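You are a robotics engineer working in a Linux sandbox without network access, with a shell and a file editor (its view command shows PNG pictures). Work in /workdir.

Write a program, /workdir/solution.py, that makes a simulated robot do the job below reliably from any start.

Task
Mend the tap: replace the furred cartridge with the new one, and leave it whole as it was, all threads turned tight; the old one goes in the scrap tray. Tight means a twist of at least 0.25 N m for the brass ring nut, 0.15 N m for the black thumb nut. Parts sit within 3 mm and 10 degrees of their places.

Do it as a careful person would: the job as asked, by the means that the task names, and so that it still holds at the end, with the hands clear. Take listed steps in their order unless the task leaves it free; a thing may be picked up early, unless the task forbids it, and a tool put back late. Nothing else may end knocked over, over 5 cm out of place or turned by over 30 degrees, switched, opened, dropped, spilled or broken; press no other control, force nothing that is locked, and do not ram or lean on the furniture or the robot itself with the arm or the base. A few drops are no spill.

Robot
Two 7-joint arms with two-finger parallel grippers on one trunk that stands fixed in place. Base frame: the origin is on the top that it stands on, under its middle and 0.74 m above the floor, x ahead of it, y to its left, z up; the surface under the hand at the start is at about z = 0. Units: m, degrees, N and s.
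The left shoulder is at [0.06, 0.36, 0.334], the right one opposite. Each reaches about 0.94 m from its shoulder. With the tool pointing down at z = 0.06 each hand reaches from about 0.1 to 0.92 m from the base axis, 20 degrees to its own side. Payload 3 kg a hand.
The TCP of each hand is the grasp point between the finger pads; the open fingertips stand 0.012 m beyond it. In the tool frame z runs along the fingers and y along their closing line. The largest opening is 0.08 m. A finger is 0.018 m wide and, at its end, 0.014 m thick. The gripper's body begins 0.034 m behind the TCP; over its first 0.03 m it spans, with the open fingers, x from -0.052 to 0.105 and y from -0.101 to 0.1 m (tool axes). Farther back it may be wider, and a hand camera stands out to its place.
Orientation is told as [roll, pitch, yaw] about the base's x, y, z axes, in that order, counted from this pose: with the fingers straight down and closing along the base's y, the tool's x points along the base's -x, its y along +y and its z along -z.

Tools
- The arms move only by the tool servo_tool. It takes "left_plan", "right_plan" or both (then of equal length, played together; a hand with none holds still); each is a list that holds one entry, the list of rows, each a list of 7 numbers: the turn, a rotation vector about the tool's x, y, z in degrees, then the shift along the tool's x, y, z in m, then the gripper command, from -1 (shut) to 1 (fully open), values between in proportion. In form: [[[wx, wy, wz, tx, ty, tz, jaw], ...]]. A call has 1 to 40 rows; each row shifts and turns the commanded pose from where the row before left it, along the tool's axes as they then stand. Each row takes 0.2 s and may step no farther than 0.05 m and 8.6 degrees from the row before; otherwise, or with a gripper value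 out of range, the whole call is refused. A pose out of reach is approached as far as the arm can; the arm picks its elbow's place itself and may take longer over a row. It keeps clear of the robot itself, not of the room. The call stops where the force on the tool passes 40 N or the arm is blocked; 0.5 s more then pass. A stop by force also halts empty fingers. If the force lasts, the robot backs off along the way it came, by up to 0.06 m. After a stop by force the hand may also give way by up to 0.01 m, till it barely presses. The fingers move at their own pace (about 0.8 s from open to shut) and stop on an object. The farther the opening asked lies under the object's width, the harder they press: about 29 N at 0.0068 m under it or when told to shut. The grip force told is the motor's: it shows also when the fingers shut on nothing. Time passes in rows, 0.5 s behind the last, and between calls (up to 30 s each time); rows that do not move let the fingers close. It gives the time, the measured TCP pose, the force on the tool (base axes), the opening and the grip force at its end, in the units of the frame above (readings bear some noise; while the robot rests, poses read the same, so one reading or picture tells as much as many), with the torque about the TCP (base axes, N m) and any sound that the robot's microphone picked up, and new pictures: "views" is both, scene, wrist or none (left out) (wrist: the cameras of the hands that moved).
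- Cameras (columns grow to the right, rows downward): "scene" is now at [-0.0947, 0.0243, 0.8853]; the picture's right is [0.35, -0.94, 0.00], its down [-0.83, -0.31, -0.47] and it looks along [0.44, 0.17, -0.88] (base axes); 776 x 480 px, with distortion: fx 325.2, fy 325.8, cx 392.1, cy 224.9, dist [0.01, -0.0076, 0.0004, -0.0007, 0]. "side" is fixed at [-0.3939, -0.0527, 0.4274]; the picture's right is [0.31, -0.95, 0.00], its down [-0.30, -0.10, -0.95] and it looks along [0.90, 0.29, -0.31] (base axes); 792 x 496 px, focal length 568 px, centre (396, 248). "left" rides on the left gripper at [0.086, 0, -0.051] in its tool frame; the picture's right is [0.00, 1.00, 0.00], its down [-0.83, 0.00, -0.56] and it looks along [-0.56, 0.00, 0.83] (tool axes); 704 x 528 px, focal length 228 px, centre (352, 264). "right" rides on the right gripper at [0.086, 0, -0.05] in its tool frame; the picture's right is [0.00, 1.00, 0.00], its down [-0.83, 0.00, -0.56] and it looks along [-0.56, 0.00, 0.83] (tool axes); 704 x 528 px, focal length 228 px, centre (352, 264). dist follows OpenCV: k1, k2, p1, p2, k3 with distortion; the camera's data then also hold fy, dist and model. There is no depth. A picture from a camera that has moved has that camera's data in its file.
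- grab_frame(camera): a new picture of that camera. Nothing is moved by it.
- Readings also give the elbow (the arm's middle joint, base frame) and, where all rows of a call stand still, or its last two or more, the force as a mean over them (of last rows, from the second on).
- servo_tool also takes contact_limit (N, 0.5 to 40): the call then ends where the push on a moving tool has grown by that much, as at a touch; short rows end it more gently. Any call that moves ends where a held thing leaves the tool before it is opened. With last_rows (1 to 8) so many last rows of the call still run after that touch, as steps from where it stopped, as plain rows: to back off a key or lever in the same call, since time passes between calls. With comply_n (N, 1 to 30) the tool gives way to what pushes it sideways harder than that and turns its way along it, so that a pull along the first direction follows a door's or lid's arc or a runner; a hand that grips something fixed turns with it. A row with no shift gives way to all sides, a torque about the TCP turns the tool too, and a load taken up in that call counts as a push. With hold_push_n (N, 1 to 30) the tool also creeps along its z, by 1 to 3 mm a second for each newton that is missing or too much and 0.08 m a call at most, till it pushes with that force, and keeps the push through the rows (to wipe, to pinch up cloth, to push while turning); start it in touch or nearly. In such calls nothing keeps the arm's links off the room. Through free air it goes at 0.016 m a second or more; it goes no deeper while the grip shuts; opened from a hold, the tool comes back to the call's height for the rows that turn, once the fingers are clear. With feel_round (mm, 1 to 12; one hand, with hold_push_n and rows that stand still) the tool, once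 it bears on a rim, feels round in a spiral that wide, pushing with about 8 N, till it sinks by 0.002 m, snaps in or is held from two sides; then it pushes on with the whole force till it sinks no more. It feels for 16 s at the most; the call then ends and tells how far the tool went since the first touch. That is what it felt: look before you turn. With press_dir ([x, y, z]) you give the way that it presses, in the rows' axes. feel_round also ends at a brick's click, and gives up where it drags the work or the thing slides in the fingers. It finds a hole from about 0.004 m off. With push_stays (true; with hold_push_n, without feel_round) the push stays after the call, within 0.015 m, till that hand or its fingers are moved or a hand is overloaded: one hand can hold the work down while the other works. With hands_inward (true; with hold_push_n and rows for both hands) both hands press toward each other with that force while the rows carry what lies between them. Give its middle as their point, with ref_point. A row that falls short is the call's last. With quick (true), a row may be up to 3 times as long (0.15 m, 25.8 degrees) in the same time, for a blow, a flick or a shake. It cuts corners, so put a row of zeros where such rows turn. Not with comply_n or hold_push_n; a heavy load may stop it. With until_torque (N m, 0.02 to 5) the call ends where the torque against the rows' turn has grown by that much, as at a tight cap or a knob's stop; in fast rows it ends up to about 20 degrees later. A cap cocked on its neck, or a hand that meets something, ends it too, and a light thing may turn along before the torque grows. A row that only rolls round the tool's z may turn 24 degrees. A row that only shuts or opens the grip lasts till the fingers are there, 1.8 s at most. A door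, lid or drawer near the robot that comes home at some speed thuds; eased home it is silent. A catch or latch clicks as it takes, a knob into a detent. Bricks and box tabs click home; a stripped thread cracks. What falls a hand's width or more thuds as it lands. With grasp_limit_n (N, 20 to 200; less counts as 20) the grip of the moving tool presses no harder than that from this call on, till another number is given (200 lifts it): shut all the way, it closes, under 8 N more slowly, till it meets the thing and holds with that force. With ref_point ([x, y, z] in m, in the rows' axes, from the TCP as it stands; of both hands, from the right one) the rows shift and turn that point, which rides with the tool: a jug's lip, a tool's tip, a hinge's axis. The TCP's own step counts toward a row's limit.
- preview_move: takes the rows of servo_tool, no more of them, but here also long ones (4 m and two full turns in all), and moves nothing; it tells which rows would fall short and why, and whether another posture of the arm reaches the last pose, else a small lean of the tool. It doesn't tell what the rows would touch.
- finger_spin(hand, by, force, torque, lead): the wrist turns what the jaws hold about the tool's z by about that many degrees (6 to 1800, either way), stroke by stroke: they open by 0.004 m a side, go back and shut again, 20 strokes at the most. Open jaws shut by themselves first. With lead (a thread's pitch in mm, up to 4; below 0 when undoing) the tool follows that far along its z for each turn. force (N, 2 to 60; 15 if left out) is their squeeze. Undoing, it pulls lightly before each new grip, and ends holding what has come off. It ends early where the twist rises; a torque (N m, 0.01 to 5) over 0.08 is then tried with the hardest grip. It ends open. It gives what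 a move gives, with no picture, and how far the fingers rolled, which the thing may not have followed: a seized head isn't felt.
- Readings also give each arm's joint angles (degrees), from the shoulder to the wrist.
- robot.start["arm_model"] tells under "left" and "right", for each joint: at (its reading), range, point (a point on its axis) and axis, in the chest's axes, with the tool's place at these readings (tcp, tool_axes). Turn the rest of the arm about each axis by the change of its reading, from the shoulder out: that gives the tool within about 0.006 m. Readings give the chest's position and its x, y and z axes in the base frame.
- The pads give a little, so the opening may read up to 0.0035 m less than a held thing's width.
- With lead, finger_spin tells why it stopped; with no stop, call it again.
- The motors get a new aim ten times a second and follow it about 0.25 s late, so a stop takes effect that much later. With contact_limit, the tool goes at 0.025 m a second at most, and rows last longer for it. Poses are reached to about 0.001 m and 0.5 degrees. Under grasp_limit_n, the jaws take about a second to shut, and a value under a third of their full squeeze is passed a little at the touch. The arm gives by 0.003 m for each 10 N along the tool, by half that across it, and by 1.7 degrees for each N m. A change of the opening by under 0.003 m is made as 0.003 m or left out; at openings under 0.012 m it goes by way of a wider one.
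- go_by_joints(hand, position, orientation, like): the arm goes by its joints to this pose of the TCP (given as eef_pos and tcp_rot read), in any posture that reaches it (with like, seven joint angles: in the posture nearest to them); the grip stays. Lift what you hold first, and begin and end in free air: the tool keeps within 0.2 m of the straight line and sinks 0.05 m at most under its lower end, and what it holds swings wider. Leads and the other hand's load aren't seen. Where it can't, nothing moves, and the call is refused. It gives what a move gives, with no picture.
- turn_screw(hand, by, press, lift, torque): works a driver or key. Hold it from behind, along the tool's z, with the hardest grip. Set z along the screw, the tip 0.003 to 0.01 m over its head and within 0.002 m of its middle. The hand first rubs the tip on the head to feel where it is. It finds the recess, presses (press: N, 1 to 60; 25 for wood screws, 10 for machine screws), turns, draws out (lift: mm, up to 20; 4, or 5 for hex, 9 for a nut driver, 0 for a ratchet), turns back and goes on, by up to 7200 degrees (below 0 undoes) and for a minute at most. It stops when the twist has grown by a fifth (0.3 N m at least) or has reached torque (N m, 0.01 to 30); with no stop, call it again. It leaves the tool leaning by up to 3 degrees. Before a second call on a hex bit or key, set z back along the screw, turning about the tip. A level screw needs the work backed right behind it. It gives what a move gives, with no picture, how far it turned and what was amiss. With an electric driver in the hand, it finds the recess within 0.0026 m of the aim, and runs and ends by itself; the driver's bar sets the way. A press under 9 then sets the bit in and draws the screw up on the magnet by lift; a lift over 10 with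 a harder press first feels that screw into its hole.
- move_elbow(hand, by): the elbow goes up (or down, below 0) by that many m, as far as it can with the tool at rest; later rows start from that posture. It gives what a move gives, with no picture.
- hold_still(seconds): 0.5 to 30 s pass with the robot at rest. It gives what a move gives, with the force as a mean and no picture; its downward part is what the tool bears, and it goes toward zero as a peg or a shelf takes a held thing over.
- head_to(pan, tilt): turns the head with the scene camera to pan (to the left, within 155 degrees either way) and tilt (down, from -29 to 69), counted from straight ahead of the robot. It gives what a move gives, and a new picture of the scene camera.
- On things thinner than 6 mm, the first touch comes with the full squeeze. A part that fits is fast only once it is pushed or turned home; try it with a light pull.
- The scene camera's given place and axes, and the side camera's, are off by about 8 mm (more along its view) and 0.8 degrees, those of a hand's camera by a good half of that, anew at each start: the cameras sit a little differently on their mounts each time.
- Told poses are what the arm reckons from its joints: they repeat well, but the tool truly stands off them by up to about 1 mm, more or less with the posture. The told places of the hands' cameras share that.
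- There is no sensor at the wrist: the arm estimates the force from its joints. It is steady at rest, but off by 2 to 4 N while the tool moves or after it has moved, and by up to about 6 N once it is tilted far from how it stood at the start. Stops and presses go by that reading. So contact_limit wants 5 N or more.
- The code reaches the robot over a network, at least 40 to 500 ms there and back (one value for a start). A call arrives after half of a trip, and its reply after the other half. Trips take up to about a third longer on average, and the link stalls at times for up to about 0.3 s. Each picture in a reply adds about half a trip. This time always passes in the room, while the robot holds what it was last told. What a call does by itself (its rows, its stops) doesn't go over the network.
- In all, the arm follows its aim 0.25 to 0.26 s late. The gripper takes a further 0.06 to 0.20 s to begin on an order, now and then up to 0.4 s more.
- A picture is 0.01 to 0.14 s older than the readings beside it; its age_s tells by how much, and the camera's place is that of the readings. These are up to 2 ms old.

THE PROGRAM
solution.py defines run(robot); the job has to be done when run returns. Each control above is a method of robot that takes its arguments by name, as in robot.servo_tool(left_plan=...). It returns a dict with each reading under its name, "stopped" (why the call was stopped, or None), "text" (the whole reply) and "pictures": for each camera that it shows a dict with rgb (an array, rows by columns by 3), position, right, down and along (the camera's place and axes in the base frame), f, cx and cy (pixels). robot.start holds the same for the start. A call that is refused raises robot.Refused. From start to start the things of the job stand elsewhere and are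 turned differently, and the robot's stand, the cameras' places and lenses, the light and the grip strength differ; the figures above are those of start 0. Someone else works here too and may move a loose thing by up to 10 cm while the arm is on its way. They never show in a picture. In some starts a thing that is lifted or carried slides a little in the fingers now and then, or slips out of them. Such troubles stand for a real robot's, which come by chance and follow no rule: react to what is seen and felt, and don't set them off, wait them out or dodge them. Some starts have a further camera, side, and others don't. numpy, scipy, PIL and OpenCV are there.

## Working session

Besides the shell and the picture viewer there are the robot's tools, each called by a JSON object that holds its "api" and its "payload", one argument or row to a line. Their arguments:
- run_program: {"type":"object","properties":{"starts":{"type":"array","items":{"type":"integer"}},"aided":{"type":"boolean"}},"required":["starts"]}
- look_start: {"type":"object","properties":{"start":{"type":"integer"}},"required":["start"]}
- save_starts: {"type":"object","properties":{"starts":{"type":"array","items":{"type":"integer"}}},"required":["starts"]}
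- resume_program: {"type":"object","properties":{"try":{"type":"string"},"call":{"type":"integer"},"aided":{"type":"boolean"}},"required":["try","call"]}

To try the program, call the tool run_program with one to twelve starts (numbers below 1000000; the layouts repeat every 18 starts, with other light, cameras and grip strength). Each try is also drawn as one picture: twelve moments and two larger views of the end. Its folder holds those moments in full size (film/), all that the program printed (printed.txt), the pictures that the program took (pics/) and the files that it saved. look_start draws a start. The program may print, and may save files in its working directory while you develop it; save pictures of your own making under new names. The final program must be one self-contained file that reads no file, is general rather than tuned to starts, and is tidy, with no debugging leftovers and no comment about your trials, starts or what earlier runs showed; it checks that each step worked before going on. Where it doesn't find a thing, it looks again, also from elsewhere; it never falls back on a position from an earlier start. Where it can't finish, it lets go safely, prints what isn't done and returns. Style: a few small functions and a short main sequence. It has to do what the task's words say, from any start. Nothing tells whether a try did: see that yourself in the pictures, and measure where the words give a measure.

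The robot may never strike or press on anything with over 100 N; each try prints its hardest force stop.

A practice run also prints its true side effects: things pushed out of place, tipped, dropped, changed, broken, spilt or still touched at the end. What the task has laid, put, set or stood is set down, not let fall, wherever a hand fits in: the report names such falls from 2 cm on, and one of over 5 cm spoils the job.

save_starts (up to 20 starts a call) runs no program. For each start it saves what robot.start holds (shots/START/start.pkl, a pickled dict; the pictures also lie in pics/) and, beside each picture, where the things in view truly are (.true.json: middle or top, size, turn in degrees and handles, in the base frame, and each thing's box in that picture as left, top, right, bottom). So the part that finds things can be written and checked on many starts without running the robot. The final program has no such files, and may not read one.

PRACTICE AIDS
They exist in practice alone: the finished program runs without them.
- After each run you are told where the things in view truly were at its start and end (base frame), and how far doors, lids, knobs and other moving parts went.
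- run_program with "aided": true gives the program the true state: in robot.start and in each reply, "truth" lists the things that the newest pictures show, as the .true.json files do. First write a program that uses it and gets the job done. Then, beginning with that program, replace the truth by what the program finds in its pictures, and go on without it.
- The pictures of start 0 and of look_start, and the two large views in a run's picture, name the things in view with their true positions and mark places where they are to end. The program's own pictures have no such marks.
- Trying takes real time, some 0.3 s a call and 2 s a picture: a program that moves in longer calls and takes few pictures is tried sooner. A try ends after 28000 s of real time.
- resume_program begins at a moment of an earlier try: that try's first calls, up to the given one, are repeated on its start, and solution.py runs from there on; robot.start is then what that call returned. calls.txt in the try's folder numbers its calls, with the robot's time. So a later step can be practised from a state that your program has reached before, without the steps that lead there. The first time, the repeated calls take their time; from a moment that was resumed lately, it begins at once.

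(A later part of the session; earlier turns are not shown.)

View /workdir/runs/043_start211/film.png

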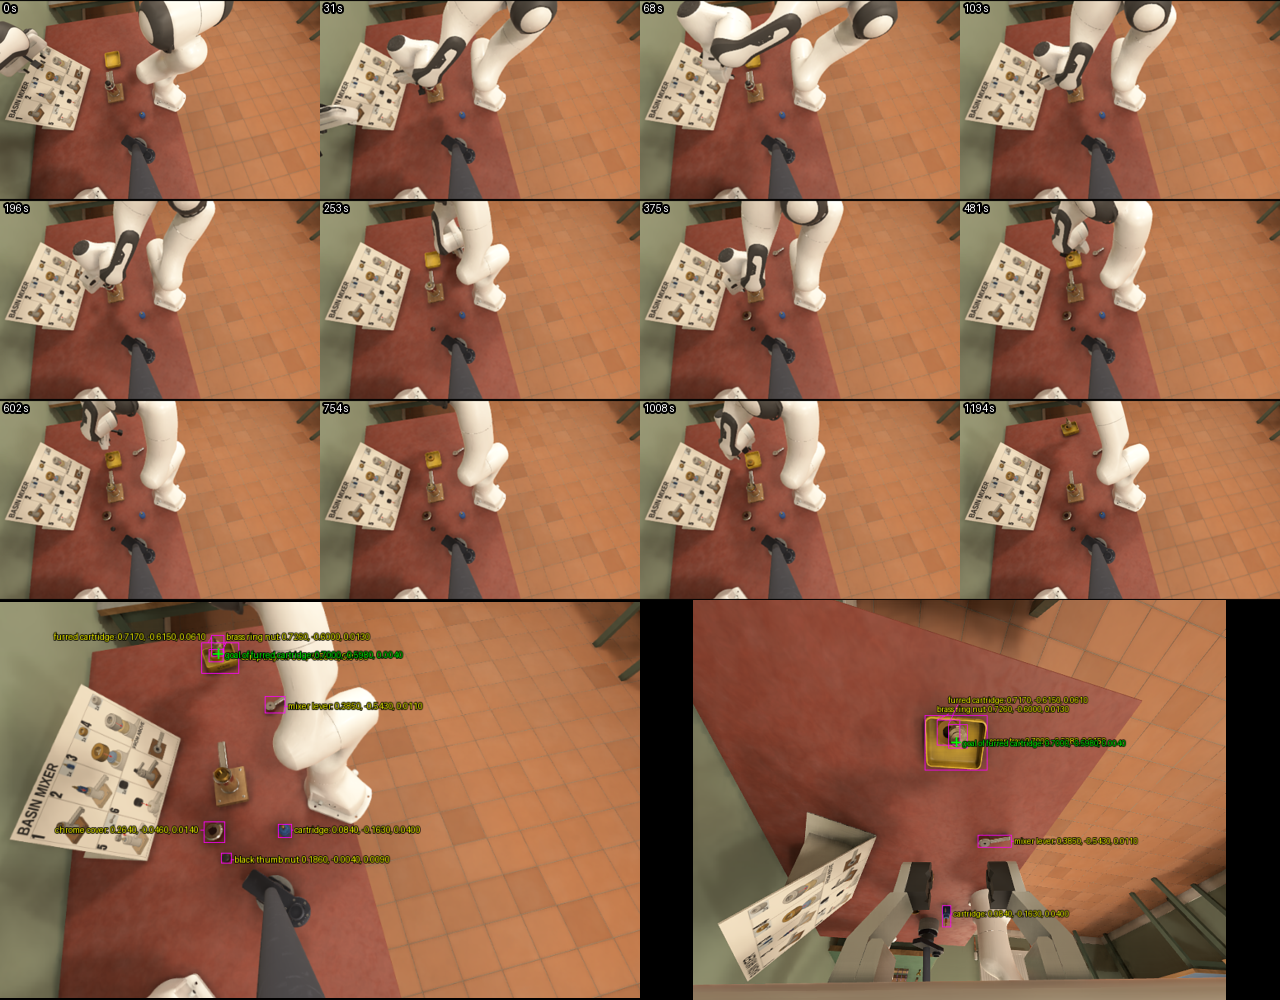

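```bash
cd /workdir && ls runs/043_start211 runs/043_start211/pics | head -30; ls runs/043_start211/pics | wc -l; cat runs/043_start211/printed.txt; head -5 runs/043_start211/calls.txt | cut -c1-300; wc runs/043_start211/calls.txt
```

```text
runs/043_start211:
calls.txt
film
film.png
pics
printed.txt
solution.py

runs/043_start211/pics:
000_left.json
000_left.png
000_right.json
000_right.png
000_scene.json
000_scene.png
000_side.json
000_side.png
005_right.json
005_right.png
008_right.json
008_right.png
010_right.json
010_right.png
013_right.json
013_right.png
015_right.json
015_right.png
018_right.json
018_right.png
022_right.json
324
Trying again: the brass ring nut slipped.
Trying again: there was no room to take the brass ring nut.
Stopped: there is no place for the furred cartridge. Not done: scrap the furred cartridge, fit on the new cartridge, fit on the brass ring nut, fit on the chrome cover, fit on the mixer lever, fit on the black thumb nut.
1 6.9 s go_by_joints
2 9.3 s go_by_joints
3 11.5 s go_by_joints
4 11.6 s grab_frame
5 15.4 s go_by_joints
  445  1780 10527 runs/043_start211/calls.txt
```

```bash
cd /workdir && awk '$2>370' runs/043_start211/calls.txt | grep grab_frame | awk '{printf "%s@%s ", $1,$2}'; echo; cat dev/hook.py
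```

```text
139@436.6 141@440.4 143@444.3 145@451.4 147@455.2 149@459.0 151@468.4 153@472.3 155@476.1 157@481.1 159@484.9 161@488.8 164@500.9 166@504.7 168@508.5 171@517.0 173@520.8 175@524.6 177@533.1 179@537.0 181@540.8 183@550.7 185@554.5 187@558.4 189@569.5 191@573.4 193@577.2 195@583.7 197@587.6 199@591.4 201@598.3 203@602.1 205@606.0 207@616.9 209@620.8 211@624.6 213@629.8 215@633.7 217@637.5 219@644.0 221@647.9 223@651.7 225@660.4 227@664.3 229@668.2 231@678.1 233@682.0 235@685.8 238@692.9 240@696.8 242@700.6 244@707.0 246@710.8 248@714.7 250@723.5 252@727.3 254@731.1 256@735.7 258@739.5 260@743.4 262@753.7 264@757.5 266@761.4 268@768.0 270@771.8 272@775.7 274@783.8 276@787.6 278@791.4 280@800.7 282@804.5 284@808.4 287@820.8 289@824.7 291@828.5 293@834.6 295@838.5 297@842.3 299@851.9 301@855.7 303@859.5 305@869.9 307@873.7 309@877.6 313@894.9 315@898.8 317@902.6 319@903.9 321@907.8 323@911.6 327@923.2 329@927.1 331@931.0 334@938.2 336@942.0 338@945.9 340@955.3 342@959.9 344@963.7 353@1000.4 355@1004.3 357@1008.1 359@1018.2 361@1022.0 363@1025.8 365@1032.7 367@1036.5 369@1040.3 371@1051.4 373@1055.2 375@1059.0 377@1063.8 379@1067.7 381@1071.5 387@1088.7 397@1109.6 399@1111.8 401@1113.3 407@1127.6 411@1133.7 421@1147.5 423@1151.4 425@1155.2 427@1159.0 429@1160.9 431@1164.7 433@1168.6 436@1173.1 438@1176.9 440@1180.8 


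# ---- development log (not part of the final program)
import json as _json, sys as _sys, time as _time, pickle as _pickle, builtins as _b
_LOG = open('log.txt', 'w'); _STATE = {'n': 0, 'truth': {}, 'depth': 0, 't': 0}
_NAMES = {'cartridge': 'new cartridge', 'mixer scrap': 'scrap tray'}
def _log(*a): _b.print('%5.0f' % _STATE['t'], ' ' * _STATE['depth'], *a, file=_LOG, flush=True)
def print(*a): _b.print('%.0f' % _STATE['t'], *a, flush=True); _log('!!!', *a)
def _fmt(v):
    if isinstance(v, Thing): return v.name + ('' if v.pose is None else '@' + _fmt(v.pose))
    if isinstance(v, Arm): return v.hand
    if isinstance(v, np.ndarray) and v.shape == (4, 4):
        t = tilt(v); t = 180 - t if t > 90 and _STATE.get('tool') else t
        return '(%.1f %.1f %.1f y%.0f t%.0f)' % (*v[:3, 3] * 1000, heading(v[:3, 0]), t)
    if isinstance(v, np.ndarray) and v.shape == (3,): return str((v * 1000).round().astype(int).tolist())
    if isinstance(v, (list, tuple)): return '[%s]' % ' '.join(map(_fmt, v)) if len(v) < 4 else '[%d]' % len(v)
    if isinstance(v, float): return '%.4g' % v
    return type(v).__name__ if isinstance(v, View) else getattr(v, '__name__', str(v))
def _truth(thing):
    t = _STATE['truth'].get(getattr(thing, 'name', None))
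    return '' if not t else 'TRUE %s z%s y%s t%s' % (t.get('centre') or t.get('top'), t.get('foot_top_z'), t.get('yaw'), t.get('tilt'))
def _trace(cls, name):
    f = getattr(cls, name)
    def g(self, *a, **k):
        if name not in ('confirm', 'recognise', 'check_grasp'): _log(name, *map(_fmt, a))
        _STATE['depth'] += 1; c = _time.process_time()
        try: r = f(self, *a, **k)
        finally: _STATE['depth'] -= 1
        if name in ('confirm', 'recognise', 'any_grip', 'meeting', 'calibrate', 'placing'):
            _log('=', name, _fmt(a[0]) if a else _fmt(self.arm.mount), '' if name == 'confirm' else _fmt(r), 'share %.2f' % _STATE.get('share', 0), _truth(a[0]) if a else '', 'cpu %.1f' % (_time.process_time() - c))
        return r
    g.__name__ = name; setattr(cls, name, g)
for _n in 'survey calibrate search inspect confirm recognise take put relay drag make_room find any_grip meeting hand_over recover take_off scrap fit_on insert unscrew tighten'.split(): _trace(Fitter, _n)
_likeliest = likeliest
def likeliest(*a, **k):
    r = _likeliest(*a, **k); _STATE['share'], _STATE['fit'] = r[1], r[0]; return r
_grasp = Fitter.check_grasp
def _check(self):
    e = self.arm.pose @ self.arm.grasp
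    try: _grasp(self)
    finally: _log('= grasp', (inv(self.arm.pose)[:3, :3] @ (_STATE['fit'] - e)[:3, 3] * 1000).round(1), 'tilt %.1f turn %.1f share %.2f' % (tilt(inv(e) @ _STATE['fit']), turned(e, _STATE['fit']), _STATE['share']), _fmt(e), _truth(self.arm.load))
Fitter.check_grasp = _check
_is_bare = Fitter.is_bare
def _bare(self, at, radius):
    r = _is_bare(self, at, radius); _log('= bare', r, _fmt(at)); return r
Fitter.is_bare = _bare
_call = Arm.call
def _logged(self, tool, **o):
    try: return _call(self, tool, **o)
    finally:
        r = self.reply; _STATE['t'] = r['t']; _STATE['tool'] = True
        heard = [l for l in r['text'].split('\n') if l.startswith(('heard', 'fingers rolled'))]
        kind = 'elbow' if tool == 'move_elbow' else 'joints' if tool == 'go_by_joints' else 'spin' if tool == 'finger_spin' else 'feel' if 'feel_round' in o else 'creep' if 'contact_limit' in o else 'rows'
        _log('.', self.hand[0], kind, _fmt(self.pose), 'gap %.1f' % (1000 * self.gap), 'F', r[self.hand + '_contact_force'], 'q', self.read('joint angles').round().astype(int).tolist(), ('like %s' % np.round(o['like']).astype(int).tolist()) if 'like' in o else '', (r['stopped'] or '')[:90], heard or '')
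        _STATE['tool'] = False
Arm.call = _logged
_look = Fitter.look
def _looked(self):
    grab = self.robot.grab_frame; got = {}
    class R:
        def grab_frame(_, **k): got.update(grab(**k)); return got
    robot, self.robot = self.robot, R()
    try: view = _look(self)
    finally: self.robot = robot
    pic = got['pictures'][self.arm.hand]; _STATE['n'] += 1; name = 'v%03d' % _STATE['n']
    _STATE['truth'].update({_NAMES.get(t['name'], t['name']): t for t in got.get('truth', [])})
    cv2.imwrite(name + '.png', pic['rgb'][:, :, ::-1])
    _json.dump({**{k: np.asarray(v).tolist() for k, v in pic.items() if k != 'rgb'}, 'tool': self.arm.pose.tolist(), 'gap': self.arm.gap, 'truth': got.get('truth', []), 'mount': self.arm.mount.tolist(), 'hand': self.arm.hand,
                'scene': [None if t.pose is None else t.pose.tolist() for t in self.scene.things], 'load': self.arm.load and self.arm.load.name, 'grasp': self.arm.grasp.tolist() if self.arm.load else None}, open(name + '.json', 'w'))
    _log('look', name); return view
Fitter.look = _looked
```

```bash
cd /workdir && sed -n 172,204p src/b_things.py; ls dev
```

```text
        room = KDTree(points[~bare]).query(points)[0]
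        self.table = points[room > 0.06]
        self.sides = ConvexHull(cv2.boxPoints(cv2.minAreaRect(np.float32(points[room > 0.025, :2])))).equations
        back = self.sides[np.argmax(self.sides @ (*self.leaflet.pose[:2, 3], 1))]
        self.wall.pose = pose(yaw=heading(back)) @ twist(-back[2] * X)

    def from_edge(self, places):
        return -(places[:, :2] @ self.sides[:, :2].T + self.sides[:, 2]).max(1)

    def seat(self, part):
        return raised(self.tap.pose, part.seat)

    def place_tap(self, where, parts):
        self.tap.pose = where
        for part in parts:
            part.pose = self.seat(part)

    def on_tap(self, where):
        return norm(where[:2, 3] - self.tap.pose[:2, 3]) < 0.015 and where[2, 3] > 0.06 and tilt(where) < 45

    def may_be_at(self, thing, where):
        """A part isn't sought inside the larger things, nor at a place that has twice been a dead end."""
        if thing not in self.parts or self.on_tap(where):
            return True
        points = apply(inv(self.tap.pose) @ where, thing.points)
        in_tap = ((norm(points[:, :2], axis=1) < 0.024) & (points[:, 2] < 0.095)).any()
        in_other = any(solid.contains(thing.middle(inv(other.pose) @ where))
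                       for other in [self.leaflet] + self.bodies for solid in other.solids)
        return not in_tap and not in_other and sum(apart(where, place) < 0.02 for place in thing.dead_ends) < 2

    def in_tray(self, part):
        return (abs(apply(inv(self.tray.pose) @ part.pose, part.corners)[:, :2]) < self.tray.high[:2]).all()

L.sh
bench.py
collect.py
covertest.py
drop.py
droptest.py
e1.py
e10.py
e11.py
e2.py
e3.py
e4.py
e5.py
e6.py
e7.py
e8.py
e9.py
fake.py
flip.py
geo.py
hook.py
hough.py
hough2.py
knobhead.py
lib.py
m1.py
m2.py
mc.py
ov.py
plan.py
probe.py
reach.py
ring1.py
ring2.py
ringhead.py
ringtest.py
show.py
sim.py
solution_final_a.py
spins.py
spots.py
sub.py
torquetest.py
v.py
```

```bash
cd /workdir && cat > /tmp/mont.py <<'E'
import sys, cv2, numpy as np
d=sys.argv[1]; ids=sys.argv[2].split(','); hand=sys.argv[3] if len(sys.argv)>3 else 'right'
ims=[]
for i in ids:
    im=cv2.imread(f'{d}/pics/{int(i):03d}_{hand}.png')
    im=cv2.resize(im[40:460,100:604],None,fx=0.8,fy=0.8,interpolation=cv2.INTER_AREA)
    cv2.putText(im,i,(5,20),0,0.7,(255,255,255),2); ims.append(im)
while len(ims)%4: ims.append(ims[0]*0)
cv2.imwrite('/tmp/m.png',np.vstack([np.hstack(ims[k:k+4]) for k in range(0,len(ims),4)]))
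E
python3 /tmp/mont.py runs/043_start211 139,145,157,159,340,344,353,357,381,387,401,411; sed -n '132,139p;344,353p;381,421p' runs/043_start211/calls.txt | awk '{printf "%s@%s:%s ", $1,$2,$4}'
```

```text
132@425.1:finger_spin 133@427.4:servo_tool 134@429.8:go_by_joints 135@432.4:servo_tool 136@433.6:servo_tool 137@435.1:servo_tool 138@436.5:go_by_joints 139@436.6:grab_frame 344@963.7:grab_frame 345@975.5:servo_tool 346@980.1:go_by_joints 347@983.9:servo_tool 348@986.5:servo_tool 349@994.0:servo_tool 350@996.2:servo_tool 351@997.7:servo_tool 352@1000.3:go_by_joints 353@1000.4:grab_frame 381@1071.5:grab_frame 382@1080.4:servo_tool 383@1082.9:servo_tool 384@1084.3:servo_tool 385@1086.5:go_by_joints 386@1088.6:go_by_joints 387@1088.7:grab_frame 388@1093.4:servo_tool 389@1095.9:servo_tool 390@1096.7:servo_tool 391@1097.5:servo_tool 392@1098.2:servo_tool 393@1099.0:servo_tool 394@1104.5:servo_tool 395@1107.9:servo_tool 396@1109.5:go_by_joints 397@1109.6:grab_frame 398@1111.7:go_by_joints 399@1111.8:grab_frame 400@1113.2:go_by_joints 401@1113.3:grab_frame 402@1115.5:go_by_joints 403@1120.1:servo_tool 404@1123.0:servo_tool 405@1124.1:servo_tool 406@1127.5:servo_tool 407@1127.6:grab_frame 408@1129.0:servo_tool 409@1131.3:go_by_joints 410@1133.6:go_by_joints 411@1133.7:grab_frame 412@1136.5:servo_tool 413@1139.2:servo_tool 414@1140.0:servo_tool 415@1140.7:servo_tool 416@1141.5:servo_tool 417@1142.3:servo_tool 418@1143.4:servo_tool 419@1145.6:servo_tool 420@1147.4:go_by_joints 421@1147.5:grab_frame [ WARN:0@0.009] global loadsave.cpp:275 findDecoder imread_('runs/043_start211/pics/139_right.png'): can't open/read file: check file path/integrity
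Traceback (most recent call last):
  File "/tmp/mont.py", line 6, in <module>
    im=cv2.resize(im[40:460,100:604],None,fx=0.8,fy=0.8,interpolation=cv2.INTER_AREA)
                  ~~^^^^^^^^^^^^^^^^
TypeError: 'NoneType' object is not subscriptable
```

View /tmp/m.png

```text
The path /tmp/m.png does not exist. Please provide a valid path.
```

```bash
cd /workdir && python3 /tmp/mont.py runs/043_start211 140,146,158,160,341,345,354,358,382,388,402,412
```

```text
[ WARN:0@0.008] global loadsave.cpp:275 findDecoder imread_('runs/043_start211/pics/140_right.png'): can't open/read file: check file path/integrity
Traceback (most recent call last):
  File "/tmp/mont.py", line 6, in <module>
    im=cv2.resize(im[40:460,100:604],None,fx=0.8,fy=0.8,interpolation=cv2.INTER_AREA)
                  ~~^^^^^^^^^^^^^^^^
TypeError: 'NoneType' object is not subscriptable
```

View /tmp/m.png

```text
The path /tmp/m.png does not exist. Please provide a valid path.
```

```bash
cd /workdir && ls runs/043_start211/pics | grep png | sed 's/_right.png//' | tr '\n' ' '; echo; grep -c grab runs/043_start211/calls.txt; cat runs/043_start211/pics/005_right.json
```

```text
000_left.png 000 000_scene.png 000_side.png 005 008 010 013 015 018 022 024 027 029 032 034 037 039 042 045 047 050 054 087 093 096 105 111 114 128 133 136 167 169 171 173 176 178 180 182 184 187 189 191 194 196 199 202 204 206 208 211 213 215 217 219 222 224 226 228 230 232 234 237 239 241 243 245 247 249 252 254 256 258 260 262 264 267 269 271 274 276 278 280 282 285 287 289 291 293 295 297 300 302 304 306 308 310 312 314 316 319 321 323 326 328 330 332 334 336 339 341 343 345 347 349 353_left.png 356_left.png 358_left.png 360_left.png 362_left.png 364_left.png 368 370 372 375 377 379 382 384 386 395 397 400 402 404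 406 408 410 412 414 416 418 421 423 425 431 441 443 445 452 456 466 468 470 472 474 476 478 481 483 486 
158
{"position": [0.2449, -0.1244, 0.3908], "right": [0.6992, 0.7149, -0.0009], "down": [0.5921, -0.5784, 0.561], "along": [0.4005, -0.3929, -0.8278], "f": 228.1, "cx": 352.0, "cy": 264.0, "age_s": 0.027}
```

```bash
cd /workdir && cat > dev/mont.py <<'E'
"""mont.py run_dir call,call,... -> /tmp/m.png"""
import sys, cv2, numpy as np, glob
d=sys.argv[1]; ids=sys.argv[2].split(',')
grabs=[l.split()[0] for l in open(d+'/calls.txt') if 'grab_frame' in l or 'head_to' in l]
pics=[p for p in sorted(glob.glob(d+'/pics/*.png')) if '/000_' not in p]
ims=[]
for i in ids:
    im=cv2.imread(pics[grabs.index(i)])
    im=cv2.resize(im[40:460,100:604],None,fx=0.8,fy=0.8,interpolation=cv2.INTER_AREA)
    cv2.putText(im,i,(5,20),0,0.7,(255,255,255),2); ims.append(im)
while len(ims)%4: ims.append(ims[0]*0)
cv2.imwrite('/tmp/m.png',np.vstack([np.hstack(ims[k:k+4]) for k in range(0,len(ims),4)]))
E
python3 dev/mont.py runs/043_start211 139,145,157,159,340,344,353,357,381,387,401,411
```

```text
(no output)
```

View /tmp/m.png

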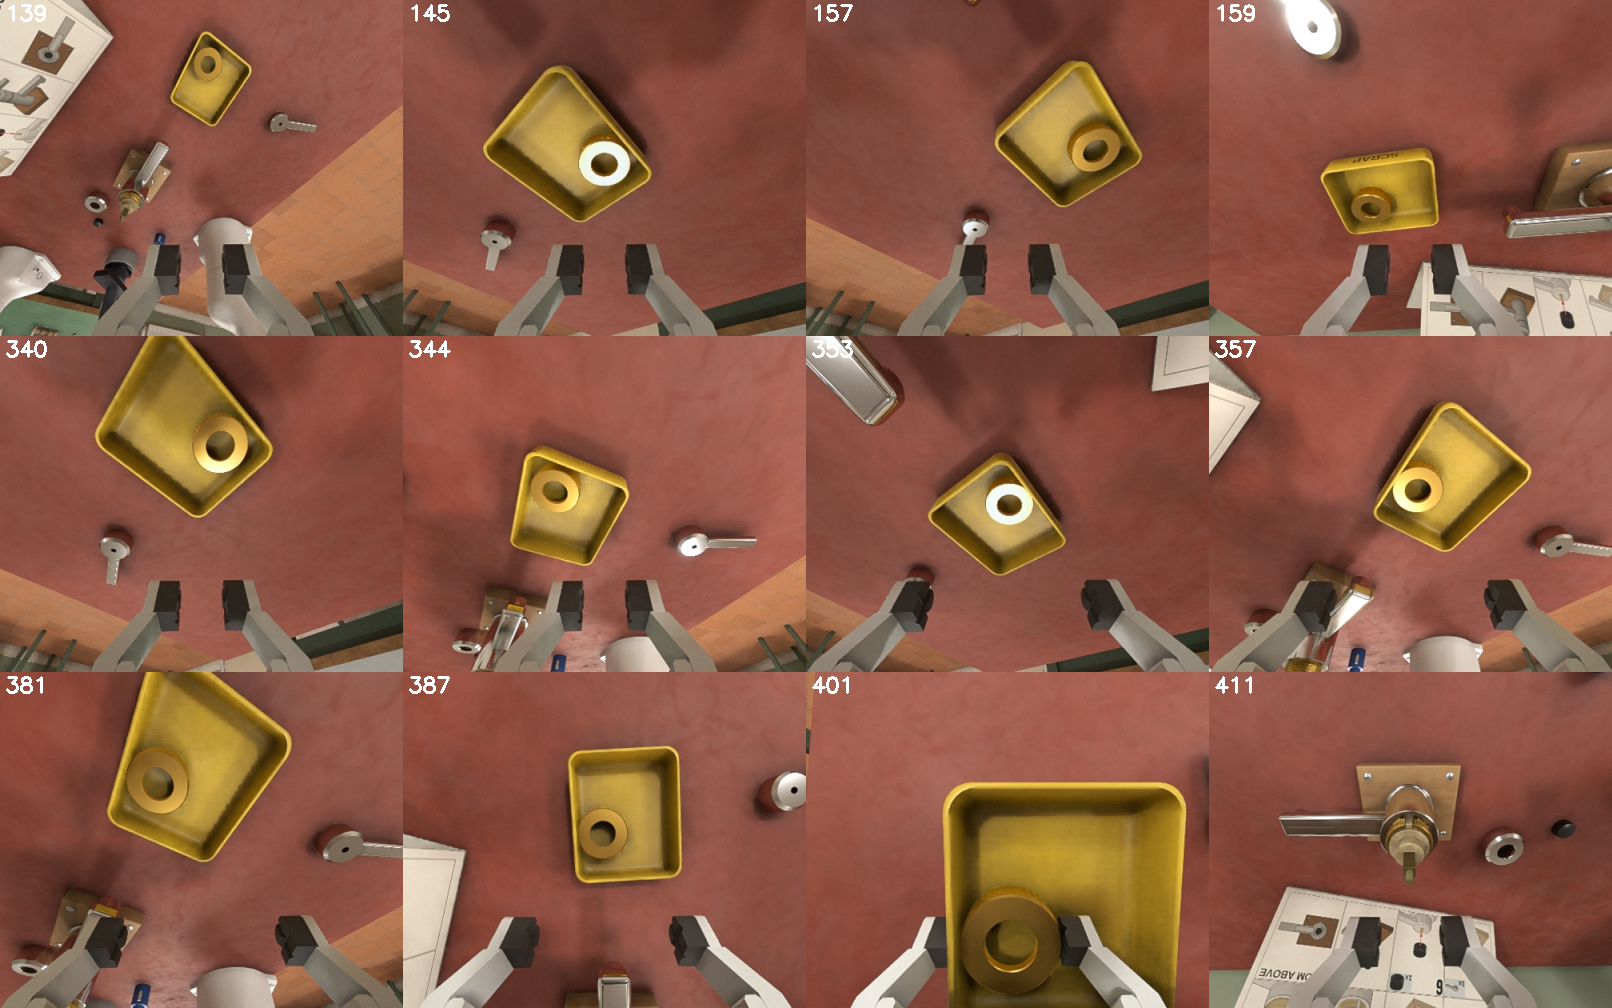

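```bash
cd /workdir && cat dev/droptest.py; echo ------; cat dev/drop.py | head -40; echo -----; cat dev/sub.py; echo ----; cat dev/lib.py | head -50; wc -l dev/fake.py dev/sim.py; cat dev/sim.py; nproc
```

```text
# ---- practice: let parts fall, then let the program put them right
_job = run
def _drops(robot, plan):
    f = Fitter(robot); s = f.scene; rng = np.random.default_rng(int(robot.start['pictures']['scene']['rgb'].sum()))
    def drop(p, how):
        f.make_ready(p, False)
        if how == 'head':
            arm = f.worker; pts = f.obstacles(arm, p)
            grips = [(arm, g, w) for g, w in p.grips() if lean(g) > 44 and w == p.width and arm.cost(g, pts, opening(w), 0.002) < 2]
            if grips:
                f.square_grip, f.any_grip = (lambda *a: None), (lambda *a: grips[rng.integers(len(grips))])
        try: f.take(p)
        finally: f.__dict__.pop('square_grip', 0); f.__dict__.pop('any_grip', 0)
        arm = f.arm; points = f.in_the_way(); near = how == 'near'; best = []
        for _ in range(3000):
            at = s.tap.pose[:3, 3] + pose(yaw=rng.uniform(0, 360))[:3, 0] * (rng.uniform(0.04, 0.1) if near else rng.uniform(0.17, 0.3))
            if not near and (cdist([at], s.table).min() > .02 or s.from_edge(at[None])[0] < .2): continue
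            goal = pose(at + (0.19 if near else rng.uniform(0.08, 0.15)) * Z, rng.uniform(0, 360), rng.uniform(0, 20) if near else 0 if how == 'side' else rng.uniform(65, 100) * rng.choice((-1, 1)), 85 * rng.choice((-1, 1)) * (how == 'side')) @ DOWN
            if how == 'head' and tilt(goal @ arm.grasp) < 125 and _ < 2000: continue
            if (q := arm.solve(goal)) is not None and arm.in_free_air(q, points) and arm.route(goal, points): break
        else: print('NO DROP POSE'); f.put(); return
        f.go(goal); print('RELEASE', _fmt(goal @ arm.grasp)); arm.load = None; arm.jaws(0.08)
    def mend(p):
        if p.pose is None: f.recover()
        f.take_off(p)
    try:
        f.attempt(f.survey)
        for name, how in plan:
            p = getattr(s, name); f.attempt(f.take_off, p)
            if how:
                f.attempt(drop, p, how); print('DROPPED', p.name, how)
                f.attempt(mend, p); print('RIGHTED', _fmt(p), _truth(p))
            if _STATE['t'] > 1250: break
    except GiveUp as why: print('GAVE UP', why)
    f.stand_clear()
def _probe(robot):
    J = Fitter(robot); S = J.scene; J.attempt(J.survey); rng = np.random.default_rng(1); at = S.tap.pose[:3, 3]
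    ghost = cartridge('ghost', 'blue', 'brass'); S.things.append(ghost); tree = KDTree(S.obstacles()[:, :2]); jobs = []
    def preview(arm, poses):
        steps = [inv(a) @ b for a, b in zip([arm.pose] + poses, poses)]
        return robot.preview_move(**{arm.hand + "_plan": [[[*np.degrees(turn_of(s)).tolist(), *s[:3, 3].tolist(), arm.jaw] for s in steps]]})["text"][:150]
    for p in grid(at, 0.3, 0.035):
        if S.from_edge(p[None])[0] < 0.04 or tree.query(p[:2])[0] < 0.04 or not 0.15 < min(norm(p[:2] - a.shoulder[:2]) for a in J.arms) < 0.36: continue
        ghost.pose = pose(p, rng.uniform(0, 360)); g = J.square_grip(ghost, ghost.pose)
        if g := (J.worker, g, ghost.width) if g is not None else J.any_grip(ghost): jobs.append(g)
    ghost.pose = None
    for arm, goal, width in sorted(jobs, key=lambda j: j[0] is not J.worker):
        try:
            J.use(arm); arm.jaws(opening(width)); J.go(hover(goal))
            print('PROBE', arm.hand, _fmt(goal), arm.solve(goal).round().astype(int).tolist(), preview(arm, [between(arm.pose, goal, k / 3) for k in (1, 2, 3)]))
        except Retry as e: print('PROBE', arm.hand, _fmt(goal), 'TROUBLE', e)
    arm = J.worker; J.use(arm); J.go(pose(at + 0.25 * Z, 0) @ DOWN)
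    for way in (1, -1):
        for _ in range(7):
            start = arm.pose; arm.follow([start @ pose(yaw=way * 5 * k) for k in range(1, 11)]); print('ROLL', arm.read('joint angles'), arm.reply['stopped'])
            if abs(arm.read('joint angles')[2]) > 70: break
        try:
            J.recover(); print('RECOVERED', arm.read('joint angles'), arm.pose[:3, 3]); J.go(pose(at + 0.25 * Z, 0) @ DOWN); print('BACK', arm.read('joint angles'))
        except Retry as e: print('STUCK', e)
    J.stand_clear()
_PLANS = {0: [('knob', 0), ('lever', 'side'), ('lever', 'near'), ('lever', 'head'), ('cover', 'head'), ('cover', 'near'), ('knob', 'head')],
          3: [('knob', 0), ('lever', 0), ('cover', 0), ('ring', 'head'), ('ring', 'near'), ('cover', 'far'), ('new', 'far'), ('lever', 'side')],
          7: [('new', 'far'), ('knob', 'head'), ('new', 'near'), ('lever', 'side'), ('cover', 'head'), ('ring', 'far')]}
_CARTRIDGES = {0: (408, 371), 3: (423, -128), 7: (304, 491), 15: (150, -80), 16: (340, 377)}
def run(robot):
    at = next((np.array(t['centre'][:2]) * 1000 for t in robot.start['truth'] if t['name'] == 'cartridge'), np.zeros(2))
    layout = next((n for n, p in _CARTRIDGES.items() if norm(at - p) < 5), None); print('LAYOUT', layout)
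    return _job(robot) if layout is None else _drops(robot, _PLANS[layout]) if layout in _PLANS else _probe(robot)
------
"""Dropped-part practice with true poses for sight. drop.py first last [sigma] ; V=1 logs"""
exec(open('/workdir/dev/sim.py').read().replace("if __name__=='__main__':","if 0:"))
from collections import Counter
import builtins as _b
A=sys.argv; sigma=float((A[3:]+[.09])[0]); C=Counter(); SAID=[]
def print(*a): SAID.append(' '.join(map(str,a))); os.environ.get('V') and _b.print('   !!',*a)
class Stub(Fitter):
    def true(s,t): return s.scene.tidied(t,s.robot.S.things[s.scene.things.index(t)].pose.copy())
    def look(s): return None
    def calibrate(s): s.arm.calibrated=True
    def check_grasp(s): pass
    def is_bare(s,*a): return True
    def confirm(s,t): w=s.true(t); t.pose=w if apart(w,t.pose)<.015 and turned(w,t.pose)<20 else None; return t.pose is not None
    def inspect(s,t,at): t.pose=None; s.look_around(at,at[2]+max(.12,t.high[2]+.07)); t.pose=s.true(t); return True
    def search(s,t,near): s.arm.load or s.use(s.worker); s.inspect(t,s.true(t)[:3,3])
if os.environ.get('V'):
    def tr(n):
        f=getattr(Stub,n)
        def g(s,*a):
            r=f(s,*a); _b.print('  ',n,s.arm.hand,[P(x.pose) if isinstance(x,Thing) else '' for x in a],P(r) if isinstance(r,np.ndarray) else (r[0].hand,P(r[1]),r[2]) if n=='any_grip' and r else bool(r)); return r
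        setattr(Stub,n,g)
    for n in 'any_grip drag placing meeting inspect'.split(): tr(n)
def diagnose(J,p):
    c=Counter(); best=-1; PA={a:J.obstacles(a,p) for a in J.arms}; pts=PA[J.worker]
    for g,w in p.grips():
        r=J.worker.hand_clearance(g,pts,opening(w)); c['all']+=1; best=max(best,r)
        c['narrow']+=J.worker.hand_clearance(g,pts,w+.008)>.001
        if r>.001:
            c['hand']+=1; c['land']+=bool(landings(p,inv(g)@p.pose))
            for a in J.arms:
                q=a.solve(g); pa=PA[a]
                if q is not None:
                    c[a.hand[0]+'ik']+=1; c[a.hand[0]+'clr']+=a.clearance(q,pa,opening(w))>.001; c[a.hand[0]+'hov']+=a.solve(hover(g)) is not None; c[a.hand[0]+'ok']+=a.cost(g,pa,opening(w),.001)<9
    for g in J.touches(p):
        if J.worker.hand_clearance(g,J.obstacles(J.worker,p) if 0 else pts,0)>.002:
            c['touch']+=1
            for a in J.arms: c['t'+a.hand[0]]+=a.cost(g,PA[a],0,.002)<9
    blockers=Counter(t.name[:5]+str(w)[3:] for g,w in p.grips() if bottom(g,BODY_CORNERS)>.001 for t in J.scene.things if t is not p and t.pose is not None and J.worker.hand_clearance(g,apply(t.pose,t.points),opening(w))<.001); _b.print('     blocked by',dict(blockers),'of',dict(Counter(w for g,w in p.grips())))
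    c['ways']=len(J.ways_out(p))
    if os.environ['D']=='2': raise GiveUp('stop')
-----
def sub(f,*pairs):
    f='/workdir/'+f; s=open(f).read()
    for a,b in pairs:
        assert s.count(a)==1,(f,a,s.count(a)); s=s.replace(a,b)
    open(f,'w').write(s)
----
import numpy as np, cv2, time, pickle
from scipy.spatial.transform import Rotation as Rot
R0 = np.diag([-1.0, 1.0, -1.0])
def rot(rpy):
    return Rot.from_euler('xyz', rpy, degrees=True).as_matrix() @ R0
def down(yaw, pitch=0, roll=0):
    return rot([roll, pitch, yaw])
class Arm:
    def __init__(s, robot, hand):
        s.robot, s.hand = robot, hand
        s.r = robot.start
        s.jaw = 1.0 if s.gap > 0.078 else (-1.0 if s.r[hand+'_finger_force']>5 else s.gap/0.04-1)
    @property
    def p(s): return np.array(s.r[s.hand+'_eef_pos'])
    @property
    def R(s): return rot(s.r[s.hand+'_tcp_rot'])
    @property
    def yaw(s): return s.r[s.hand+'_tcp_rot'][2]
    @property
    def gap(s): return s.r[s.hand+'_finger_gap']
    @property
    def F(s): return np.array(s.r[s.hand+'_contact_force'])
    def show(s, tag=''):
        r,h=s.r,s.hand
        print(tag, 't',r['t'],'p',r[h+'_eef_pos'],'rot',r[h+'_tcp_rot'],'F',r[h+'_contact_force'],'T',r[h+'_ft_torque'],'gap',r[h+'_finger_gap'],'gf',r[h+'_finger_force'],'q',r[h+'_joint angles'],'STOP' if r['stopped'] else '', r['stopped'] or '')
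        extra=[l for l in r['text'].split('\n') if not l.startswith(('left_','right_','t:','chest','head')) and 'joints allow' not in l]
        if extra: print('    ',extra)
    def rows(s, rows, **kw):
        kw.setdefault('views','none')
        s.r = s.robot.servo_tool(**{s.hand+'_plan':[[[float(v) for v in r] for r in rows]]}, **kw)
        return s.r
    def plan(s, p, R, step=0.04, turn=8.0):
        p0,Ra=s.p,s.R
        w=Rot.from_matrix(Ra.T@R).as_rotvec()
        n=max(1,int(np.ceil(max(np.linalg.norm(p-p0)/step, np.degrees(np.linalg.norm(w))/turn))))
        rows=[]
        for i in range(n):
            Ri=Ra@Rot.from_rotvec(w*i/n).as_matrix()
            rows.append([*np.degrees(w/n),*(Ri.T@(p-p0)/n),s.jaw])
        return rows
    def go(s,p,R=None,step=0.04,turn=8.0,**kw):
        rows=s.plan(np.array(p,float),s.R if R is None else R,step,turn)
        for i in range(0,len(rows),40):
            s.rows(rows[i:i+40],**kw)
            if s.r['stopped']: break
        return s.r
    def grip(s,gap,**kw):
        s.jaw=float(np.clip(gap/0.04-1,-1,1))
        return s.rows([[0,0,0,0,0,0,s.jaw]],**kw)
    def pic(s,cam=None):
   26 dev/fake.py
  136 dev/sim.py
  162 total
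"""Kinematic stand-in with flat-coloured pictures: finds exceptions and dead ends. sim.py first last [p_slip] [p_move]"""
import os; os.environ['OMP_NUM_THREADS']=os.environ['OPENBLAS_NUM_THREADS']='1'
exec(open('/workdir/dev/plan.py').read()); cv2.setNumThreads(1)
import traceback
def rgb(c,dark=0):
    a,b,g=np.add(COLOURS[c][0],(.55,-.19,4.3)); g-=dark; return np.exp([g+a,g,g+b])-12
class Fake:
    class Refused(Exception): pass
    def __init__(s,n,p_slip,p_move):
        s.rng=np.random.default_rng(n); s.J,s.S,s.T=job(n%18); s.start=s.J.robot.start; s.t=0; s.p_slip,s.p_move=p_slip,p_move
        s.A={a.hand:a for a in s.J.arms}; s.q={h:a.read('joint angles') for h,a in s.A.items()}; s.gap={h:.08 for h in s.A}
        s.held={h:None for h in s.A}; s.due={h:1e9 for h in s.A}; s.notes=[]; s.worst=1; s.tight=set(); s.screwed={s.S.knob,s.S.ring}
        s.moves=sorted(s.rng.uniform(60,600,s.rng.poisson(p_move))); s.shut={h:False for h in s.A}
        s.walls=[block(x,y,(0,29),'yellow') for x,y in (((-60,-58),(-50,50)),((58,60),(-50,50)),((-60,60),(-50,-48)),((-60,60),(48,50)))]+[block((-60,60),(-50,50),(0,4),'yellow')]
    def note(s,*a): s.notes.append('%.0f '%s.t+' '.join(map(str,a))); print('SIM',*a)
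    def tool(s,h): return s.A[h].forward(s.q[h])[0]
    def reply(s,stopped=None):
        r={'t':s.t,'stopped':stopped,'text':'','pictures':{},'heard':'snap'}
        for h in s.A:
            t=s.tool(h); r.update({h+'_joint angles':s.q[h].tolist(),h+'_eef_pos':t[:3,3].tolist(),h+'_finger_gap':s.gap[h],h+'_contact_force':[0,0,0],
              h+'_tcp_rot':Rotation.from_matrix((t@DOWN)[:3,:3]).as_euler('xyz',degrees=True).tolist()})
        return r
    def free(s,p,w):
        b=apply(w,p.points); ok=KDTree(s.S.obstacles(p)).query(b+.004*Z)[0].min()>.003 and s.S.from_edge(b).min()>0
        for t in s.S.things:
            if t is not p and t.pose is not None and t not in (s.S.wall,s.S.tray):
                l=apply(inv(t.pose),b+.001*Z); ok&=not any(((l@o.planes[:,:3].T+o.planes[:,3]).max(1)<0).any() for o in t.solids)
        return ok
    def land(s,p,scatter):
        if s.S.on_tap(p.pose) and (not scatter or p.pose[2,3]<.16):
            p.pose=pose((*s.S.tap.pose[:2,3],p.seat+p.bears*(p not in s.screwed and p is not s.S.cover)),heading(p.pose[:3,0])); return
        if not scatter:
            tip=32 if p.high[2]>.05 else 52; way=0 if tilt(p.pose)<tip else 180 if tilt(p.pose)>128 else 90
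            z=p.pose[:3,2]; w=pose(p.pose[:3,3],heading(p.pose[:3,0]),roll=way) if way!=90 else pose(p.pose[:3,3],heading(z),90)@pose(yaw=heading(p.pose[2,:2]*(-1,-1))if p is s.S.lever else 0)
            p.pose=raised(p.resting(w),s.S.floor(p.middle(w))); return
        for k in range(999):
            at=np.r_[p.pose[:2,3]+s.rng.normal(0,.03+k*.002,2),0]; w=twist(at)@pose(yaw=s.rng.uniform(0,360))@p.rests[s.rng.integers(len(p.rests)) if s.rng.random()<.4 else 0]
            if p not in (s.S.old,s.S.new) and s.rng.random()<.3: w=twist(at)@p.resting(pose(roll=180))
            w=raised(w,s.S.floor(p.middle(w)))
            if s.free(p,w): p.pose=w; return
    def tick(s,h,dt):
        s.t+=dt; a=s.A[h]
        for g,x in s.held.items():
            if x: x[0].pose=s.tool(g)@x[1]
        held=[x[0] for x in s.held.values() if x]
        if s.moves and s.t>s.moves[0]:
            loose=[p for p in s.S.parts+[s.S.tray] if p not in held and not s.S.on_tap(p.pose) and not (p in s.S.parts and s.S.in_tray(p)) and not (p is s.S.tray and s.S.in_tray(s.S.old))]
            s.moves.pop(0)
            for k in range(50*bool(loose)):
                p=loose[s.rng.integers(len(loose))]; w=twist(pose(yaw=s.rng.uniform(0,360))[:3,0]*s.rng.uniform(.05,.1))@p.pose
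                if s.free(p,w) and s.S.floor(w[:3,3])==s.S.floor(p.pose[:3,3]) and min(apart(w,s.tool(g)) for g in s.A)>.05: p.pose=w; s.note('moved',p.name,P(inv(s.S.tap.pose)@w)); break
        a.load=None; c=a.clearance(s.q[h],s.S.obstacles(*held,*[p for p in s.S.parts if apart(p.pose,s.tool(h))<.075],*[s.S.tap]*int(apart(raised(s.S.tap.pose,.13),s.tool(h))<.04)),s.gap[h])
        if c<=0 and s.worst>0: s.note('TOUCH',h,P(s.tool(h)),c)
        s.worst=c
        if s.held[h] and s.t>s.due[h]:
            p=s.held[h][0]; s.held[h]=None; s.gap[h]=0.; was=P(p.pose); s.land(p,bottom(p.pose,p.corners)>.02); s.note('slip',p.name,was,'->',P(inv(s.S.tap.pose)@p.pose)); return 'the thing left the tool'
    def between(s,h):
        best=None
        for p in s.S.parts:
            l=apply(inv(s.tool(h))@p.pose,np.concatenate([o.skin for o in p.solids])); l=l[(abs(l[:,0])<.009)&(l[:,2]<.012)&(l[:,2]>-.02)&(abs(l[:,1])<s.gap[h]/2+.001)]
            if len(l) and not (s.S.on_tap(p.pose) and s.S.stack()[0] is not p) and (best is None or np.ptp(l[:,1])>best[1]): best=p,np.ptp(l[:,1]),(l[:,1].max()+l[:,1].min())/2
        return best
    def jaws(s,h,want):
        if want<s.gap[h]-1e-4 and not s.held[h]:
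            b=s.between(h); s.gap[h]=want
            if b and b[1]>want:
                if not s.S.on_tap(b[0].pose): b[0].pose=twist(-b[2]*s.tool(h)[:3,1])@b[0].pose
                s.held[h]=b[0],inv(s.tool(h))@b[0].pose; s.gap[h]=b[1]; s.due[h]=s.t+s.rng.uniform(3,11) if s.rng.random()<s.p_slip and b[0] not in s.screwed else 1e9
        elif want>s.gap[h]+1e-4:
            s.gap[h]=want; x,s.held[h]=s.held[h],None
            if x and not any(y and y[0] is x[0] for y in s.held.values()):
                if not s.S.on_tap(x[0].pose) and bottom(x[0].pose,x[0].corners)>.025: s.note('FALL',x[0].name,P(x[0].pose))
                s.land(x[0],False)
    def servo_tool(s,left_plan=None,right_plan=None,contact_limit=None,**o):
        h='left' if left_plan else 'right'; T=s.tool(h); s.t+=.8
        for row in (left_plan or right_plan)[0]:
            if norm(row[3:6])>.05 or norm(row[:3])>8.6: raise s.Refused('row')
            was,T=T,T@twist(row[3:6],np.radians(row[:3])); stop=None
            if x:=s.held[h]:
                w=T@x[1]; p=x[0]; low=w[2,3]-p.seat-p.bears*bool(p.pitch) if s.S.on_tap(w) else bottom(w,p.corners)-s.S.floor(p.middle(w))
                if low<-1e-4 and T[2,3]<was[2,3]-1e-5: T=raised(T,min(-low,was[2,3]-T[2,3])); stop='touch'
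                if p in s.screwed and T[2,3]>was[2,3]+.001: s.note('PULLED',p.name); return s.reply('force')
            elif s.gap[h]<.003 and 'press_dir' in o:
                d=(T-was)[:3,3]*(1,1,0)
                for p in s.S.parts:
                    if norm(d)>1e-4 and not s.S.on_tap(p.pose) and box_distance(apply(inv(T)@p.pose,p.points),(-.01,-.015,-.03),(.01,.015,.012))<.005:
                        n=p.pose[:3,2]@d/norm(d)
                        if p.high[2]<.05 and abs(n)>.6: p.pose=twist(.025*d/norm(d))@pose(p.pose[:3,3],heading(p.pose[:3,0]),roll=180*(n>0)); s.land(p,False); o.pop('press_dir',0)
                        else: p.pose=twist(d)@p.pose; s.land(p,False)
            q=s.A[h].refine(s.q[h],T)
            if q is None or (s.A[h].room(q)<0).any(): s.note('SHORT',h,P(T)); return s.reply()
            s.q[h]=q; stop=s.tick(h,.2) or stop; s.jaws(h,(row[6]+1)*.04)
            if stop: return s.reply(stop)
        return s.reply()
    def go_by_joints(s,hand,position,orientation,like):
        for q in np.linspace(s.q[hand],like,7)[1:]:
            s.q[hand]=q
            if stop:=s.tick(hand,.4): return s.reply(stop)
        return s.reply()
    def finger_spin(s,hand,by,**o):
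        s.t+=20; s.held[hand]=None; b=s.between(hand)
        if not b: return s.reply('the jaws hold nothing')
        p=b[0]; s.gap[hand]=b[1]+.008
        if by>0: s.screwed.add(p); s.tight.add(p); p.pose=s.S.seat(p); return dict(s.reply('torque asked'),**{'fingers rolled':1.0})
        s.screwed.discard(p); s.tight.discard(p); p.pose=raised(s.S.seat(p),p.bears); s.q[hand]=s.A[hand].refine(s.q[hand],raised(s.tool(hand),max(0,p.seat+p.bears+p.hold-s.tool(hand)[2,3]))); s.jaws(hand,0); return s.reply('come off')
    def head_to(s,**o): s.note('head_to'); return {'pictures':s.start['pictures']}
    def grab_frame(s,camera):
        s.t+=.7; T=s.tool(camera); C=np.eye(4); C[:3]=np.transpose([(0,1,0),(-.829,0,-.559),(-.559,0,.829),(.086,0,-.051)]); C=T@C
        u,v=np.meshgrid(np.arange(704.),np.arange(528.)); rays=np.stack([(u-351.5)/228,(v-263.5)/228,u*0+1],-1)@C[:3,:3].T; eye=C[:3,3]
        depth=np.where(rays[...,2]<-1e-3,-eye[2]/np.minimum(rays[...,2],-1e-3),99); l=apply(inv(s.S.tap.pose),eye+rays*depth[...,None])
        im=np.where(((abs(l[...,0])<.7)&(l[...,1]>-.36)&(l[...,1]<.49))[...,None],rgb('table'),(60,70,60))
        items=[(o,t.pose) for t in s.S.things if t is not s.S.wall for o in (s.walls if t is s.S.tray else t.solids)]+[(o,T) for o in gripper(s.gap[camera])]
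        for o,w in items:
            c=apply(inv(C)@w,o.corners)
            if c[:,2].max()<.01: continue
            px=c[:,:2]/np.maximum(c[:,2:],.002)*228+(351.5,263.5); x0,y0=(px.min(0)-1).clip(0,(704,528)).astype(int); x1,y1=(px.max(0)+2).clip(0,(704,528)).astype(int)
            if x1<=x0 or y1<=y0: continue
            n=o.planes[:,:3]@w[:3,:3].T; room=-(o.planes[:,:3]@apply(inv(w),eye)+o.planes[:,3]); rate=(rays[y0:y1,x0:x1]@n.T).astype(np.float32)+1e-9; k=room.astype(np.float32)/rate
            ent=np.where(rate<0,k,0); face=ent.argmax(-1); d=ent.max(-1); hit=(d<np.where(rate>0,k,9).min(-1))&(d<depth[y0:y1,x0:x1])&(d>0)
            col=np.array([rgb(o.colour,.25*(1-f[2])) if o.colour and (o.colour!='chrome' or f[2]>.5) else rgb('table',.7+.3*f[2]) for f in n])
            im[y0:y1,x0:x1][hit]=col[face[hit]]; depth[y0:y1,x0:x1][hit]=d[hit]
        im=cv2.GaussianBlur(im.clip(0,255).astype(np.uint8),(0,0),.6)
        return {'pictures':{camera:dict(rgb=im,position=eye,right=C[:3,0],down=C[:3,1],along=C[:3,2],f=228,cx=352,cy=264)}}
    def verdict(s):
        S=s.S; bad=[p.name for p in S.parts if p is not S.old and (apart(p.pose,S.seat(p))>.003 or p.sides and turned(p.pose,S.seat(p))>10)]+['loose']*(s.tight!={S.knob,S.ring})+['scrap']*(not S.in_tray(S.old))
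        return 'OK' if not bad else 'FAILED %s'%bad
if __name__=='__main__':
    A=sys.argv; os.makedirs('/tmp/sim',exist_ok=True); os.chdir('/tmp/sim'); out=sys.stdout
    exec(open('/workdir/dev/hook.py').read().replace("cv2.imwrite(name + '.png'","os.environ.get('PICS') and cv2.imwrite(name + '.png'").replace("_b.print('%.0f' % _STATE['t'], *a, flush=True); ","_SAID.append('%.0f '%_STATE['t']+' '.join(map(str,a))); "))
    for n in range(int(A[1]),int(A[2])+1):
        os.makedirs(f'/tmp/sim/{n}',exist_ok=True); os.chdir(f'/tmp/sim/{n}'); _LOG=open('log.txt','w'); _STATE['n']=0; _SAID=[]; c=time.process_time()
        F=Fake(n,*[float(x) for x in (A[3:]+[0,0])[:2]])
        try: run(F); v=F.verdict()
        except Exception: v='CRASH '+traceback.format_exc()[-700:]
        odd=v!='OK' or any(w in x for x in F.notes for w in ('TOUCH','FALL','SHORT','PULLED'))
        _b.print(n,v,'t %.0f cpu %.0f'%(F.t,time.process_time()-c),'events',len(F.notes),*(['\n    '+x[:130] for x in _SAID[-7:]] if odd else []),flush=True)
2
```

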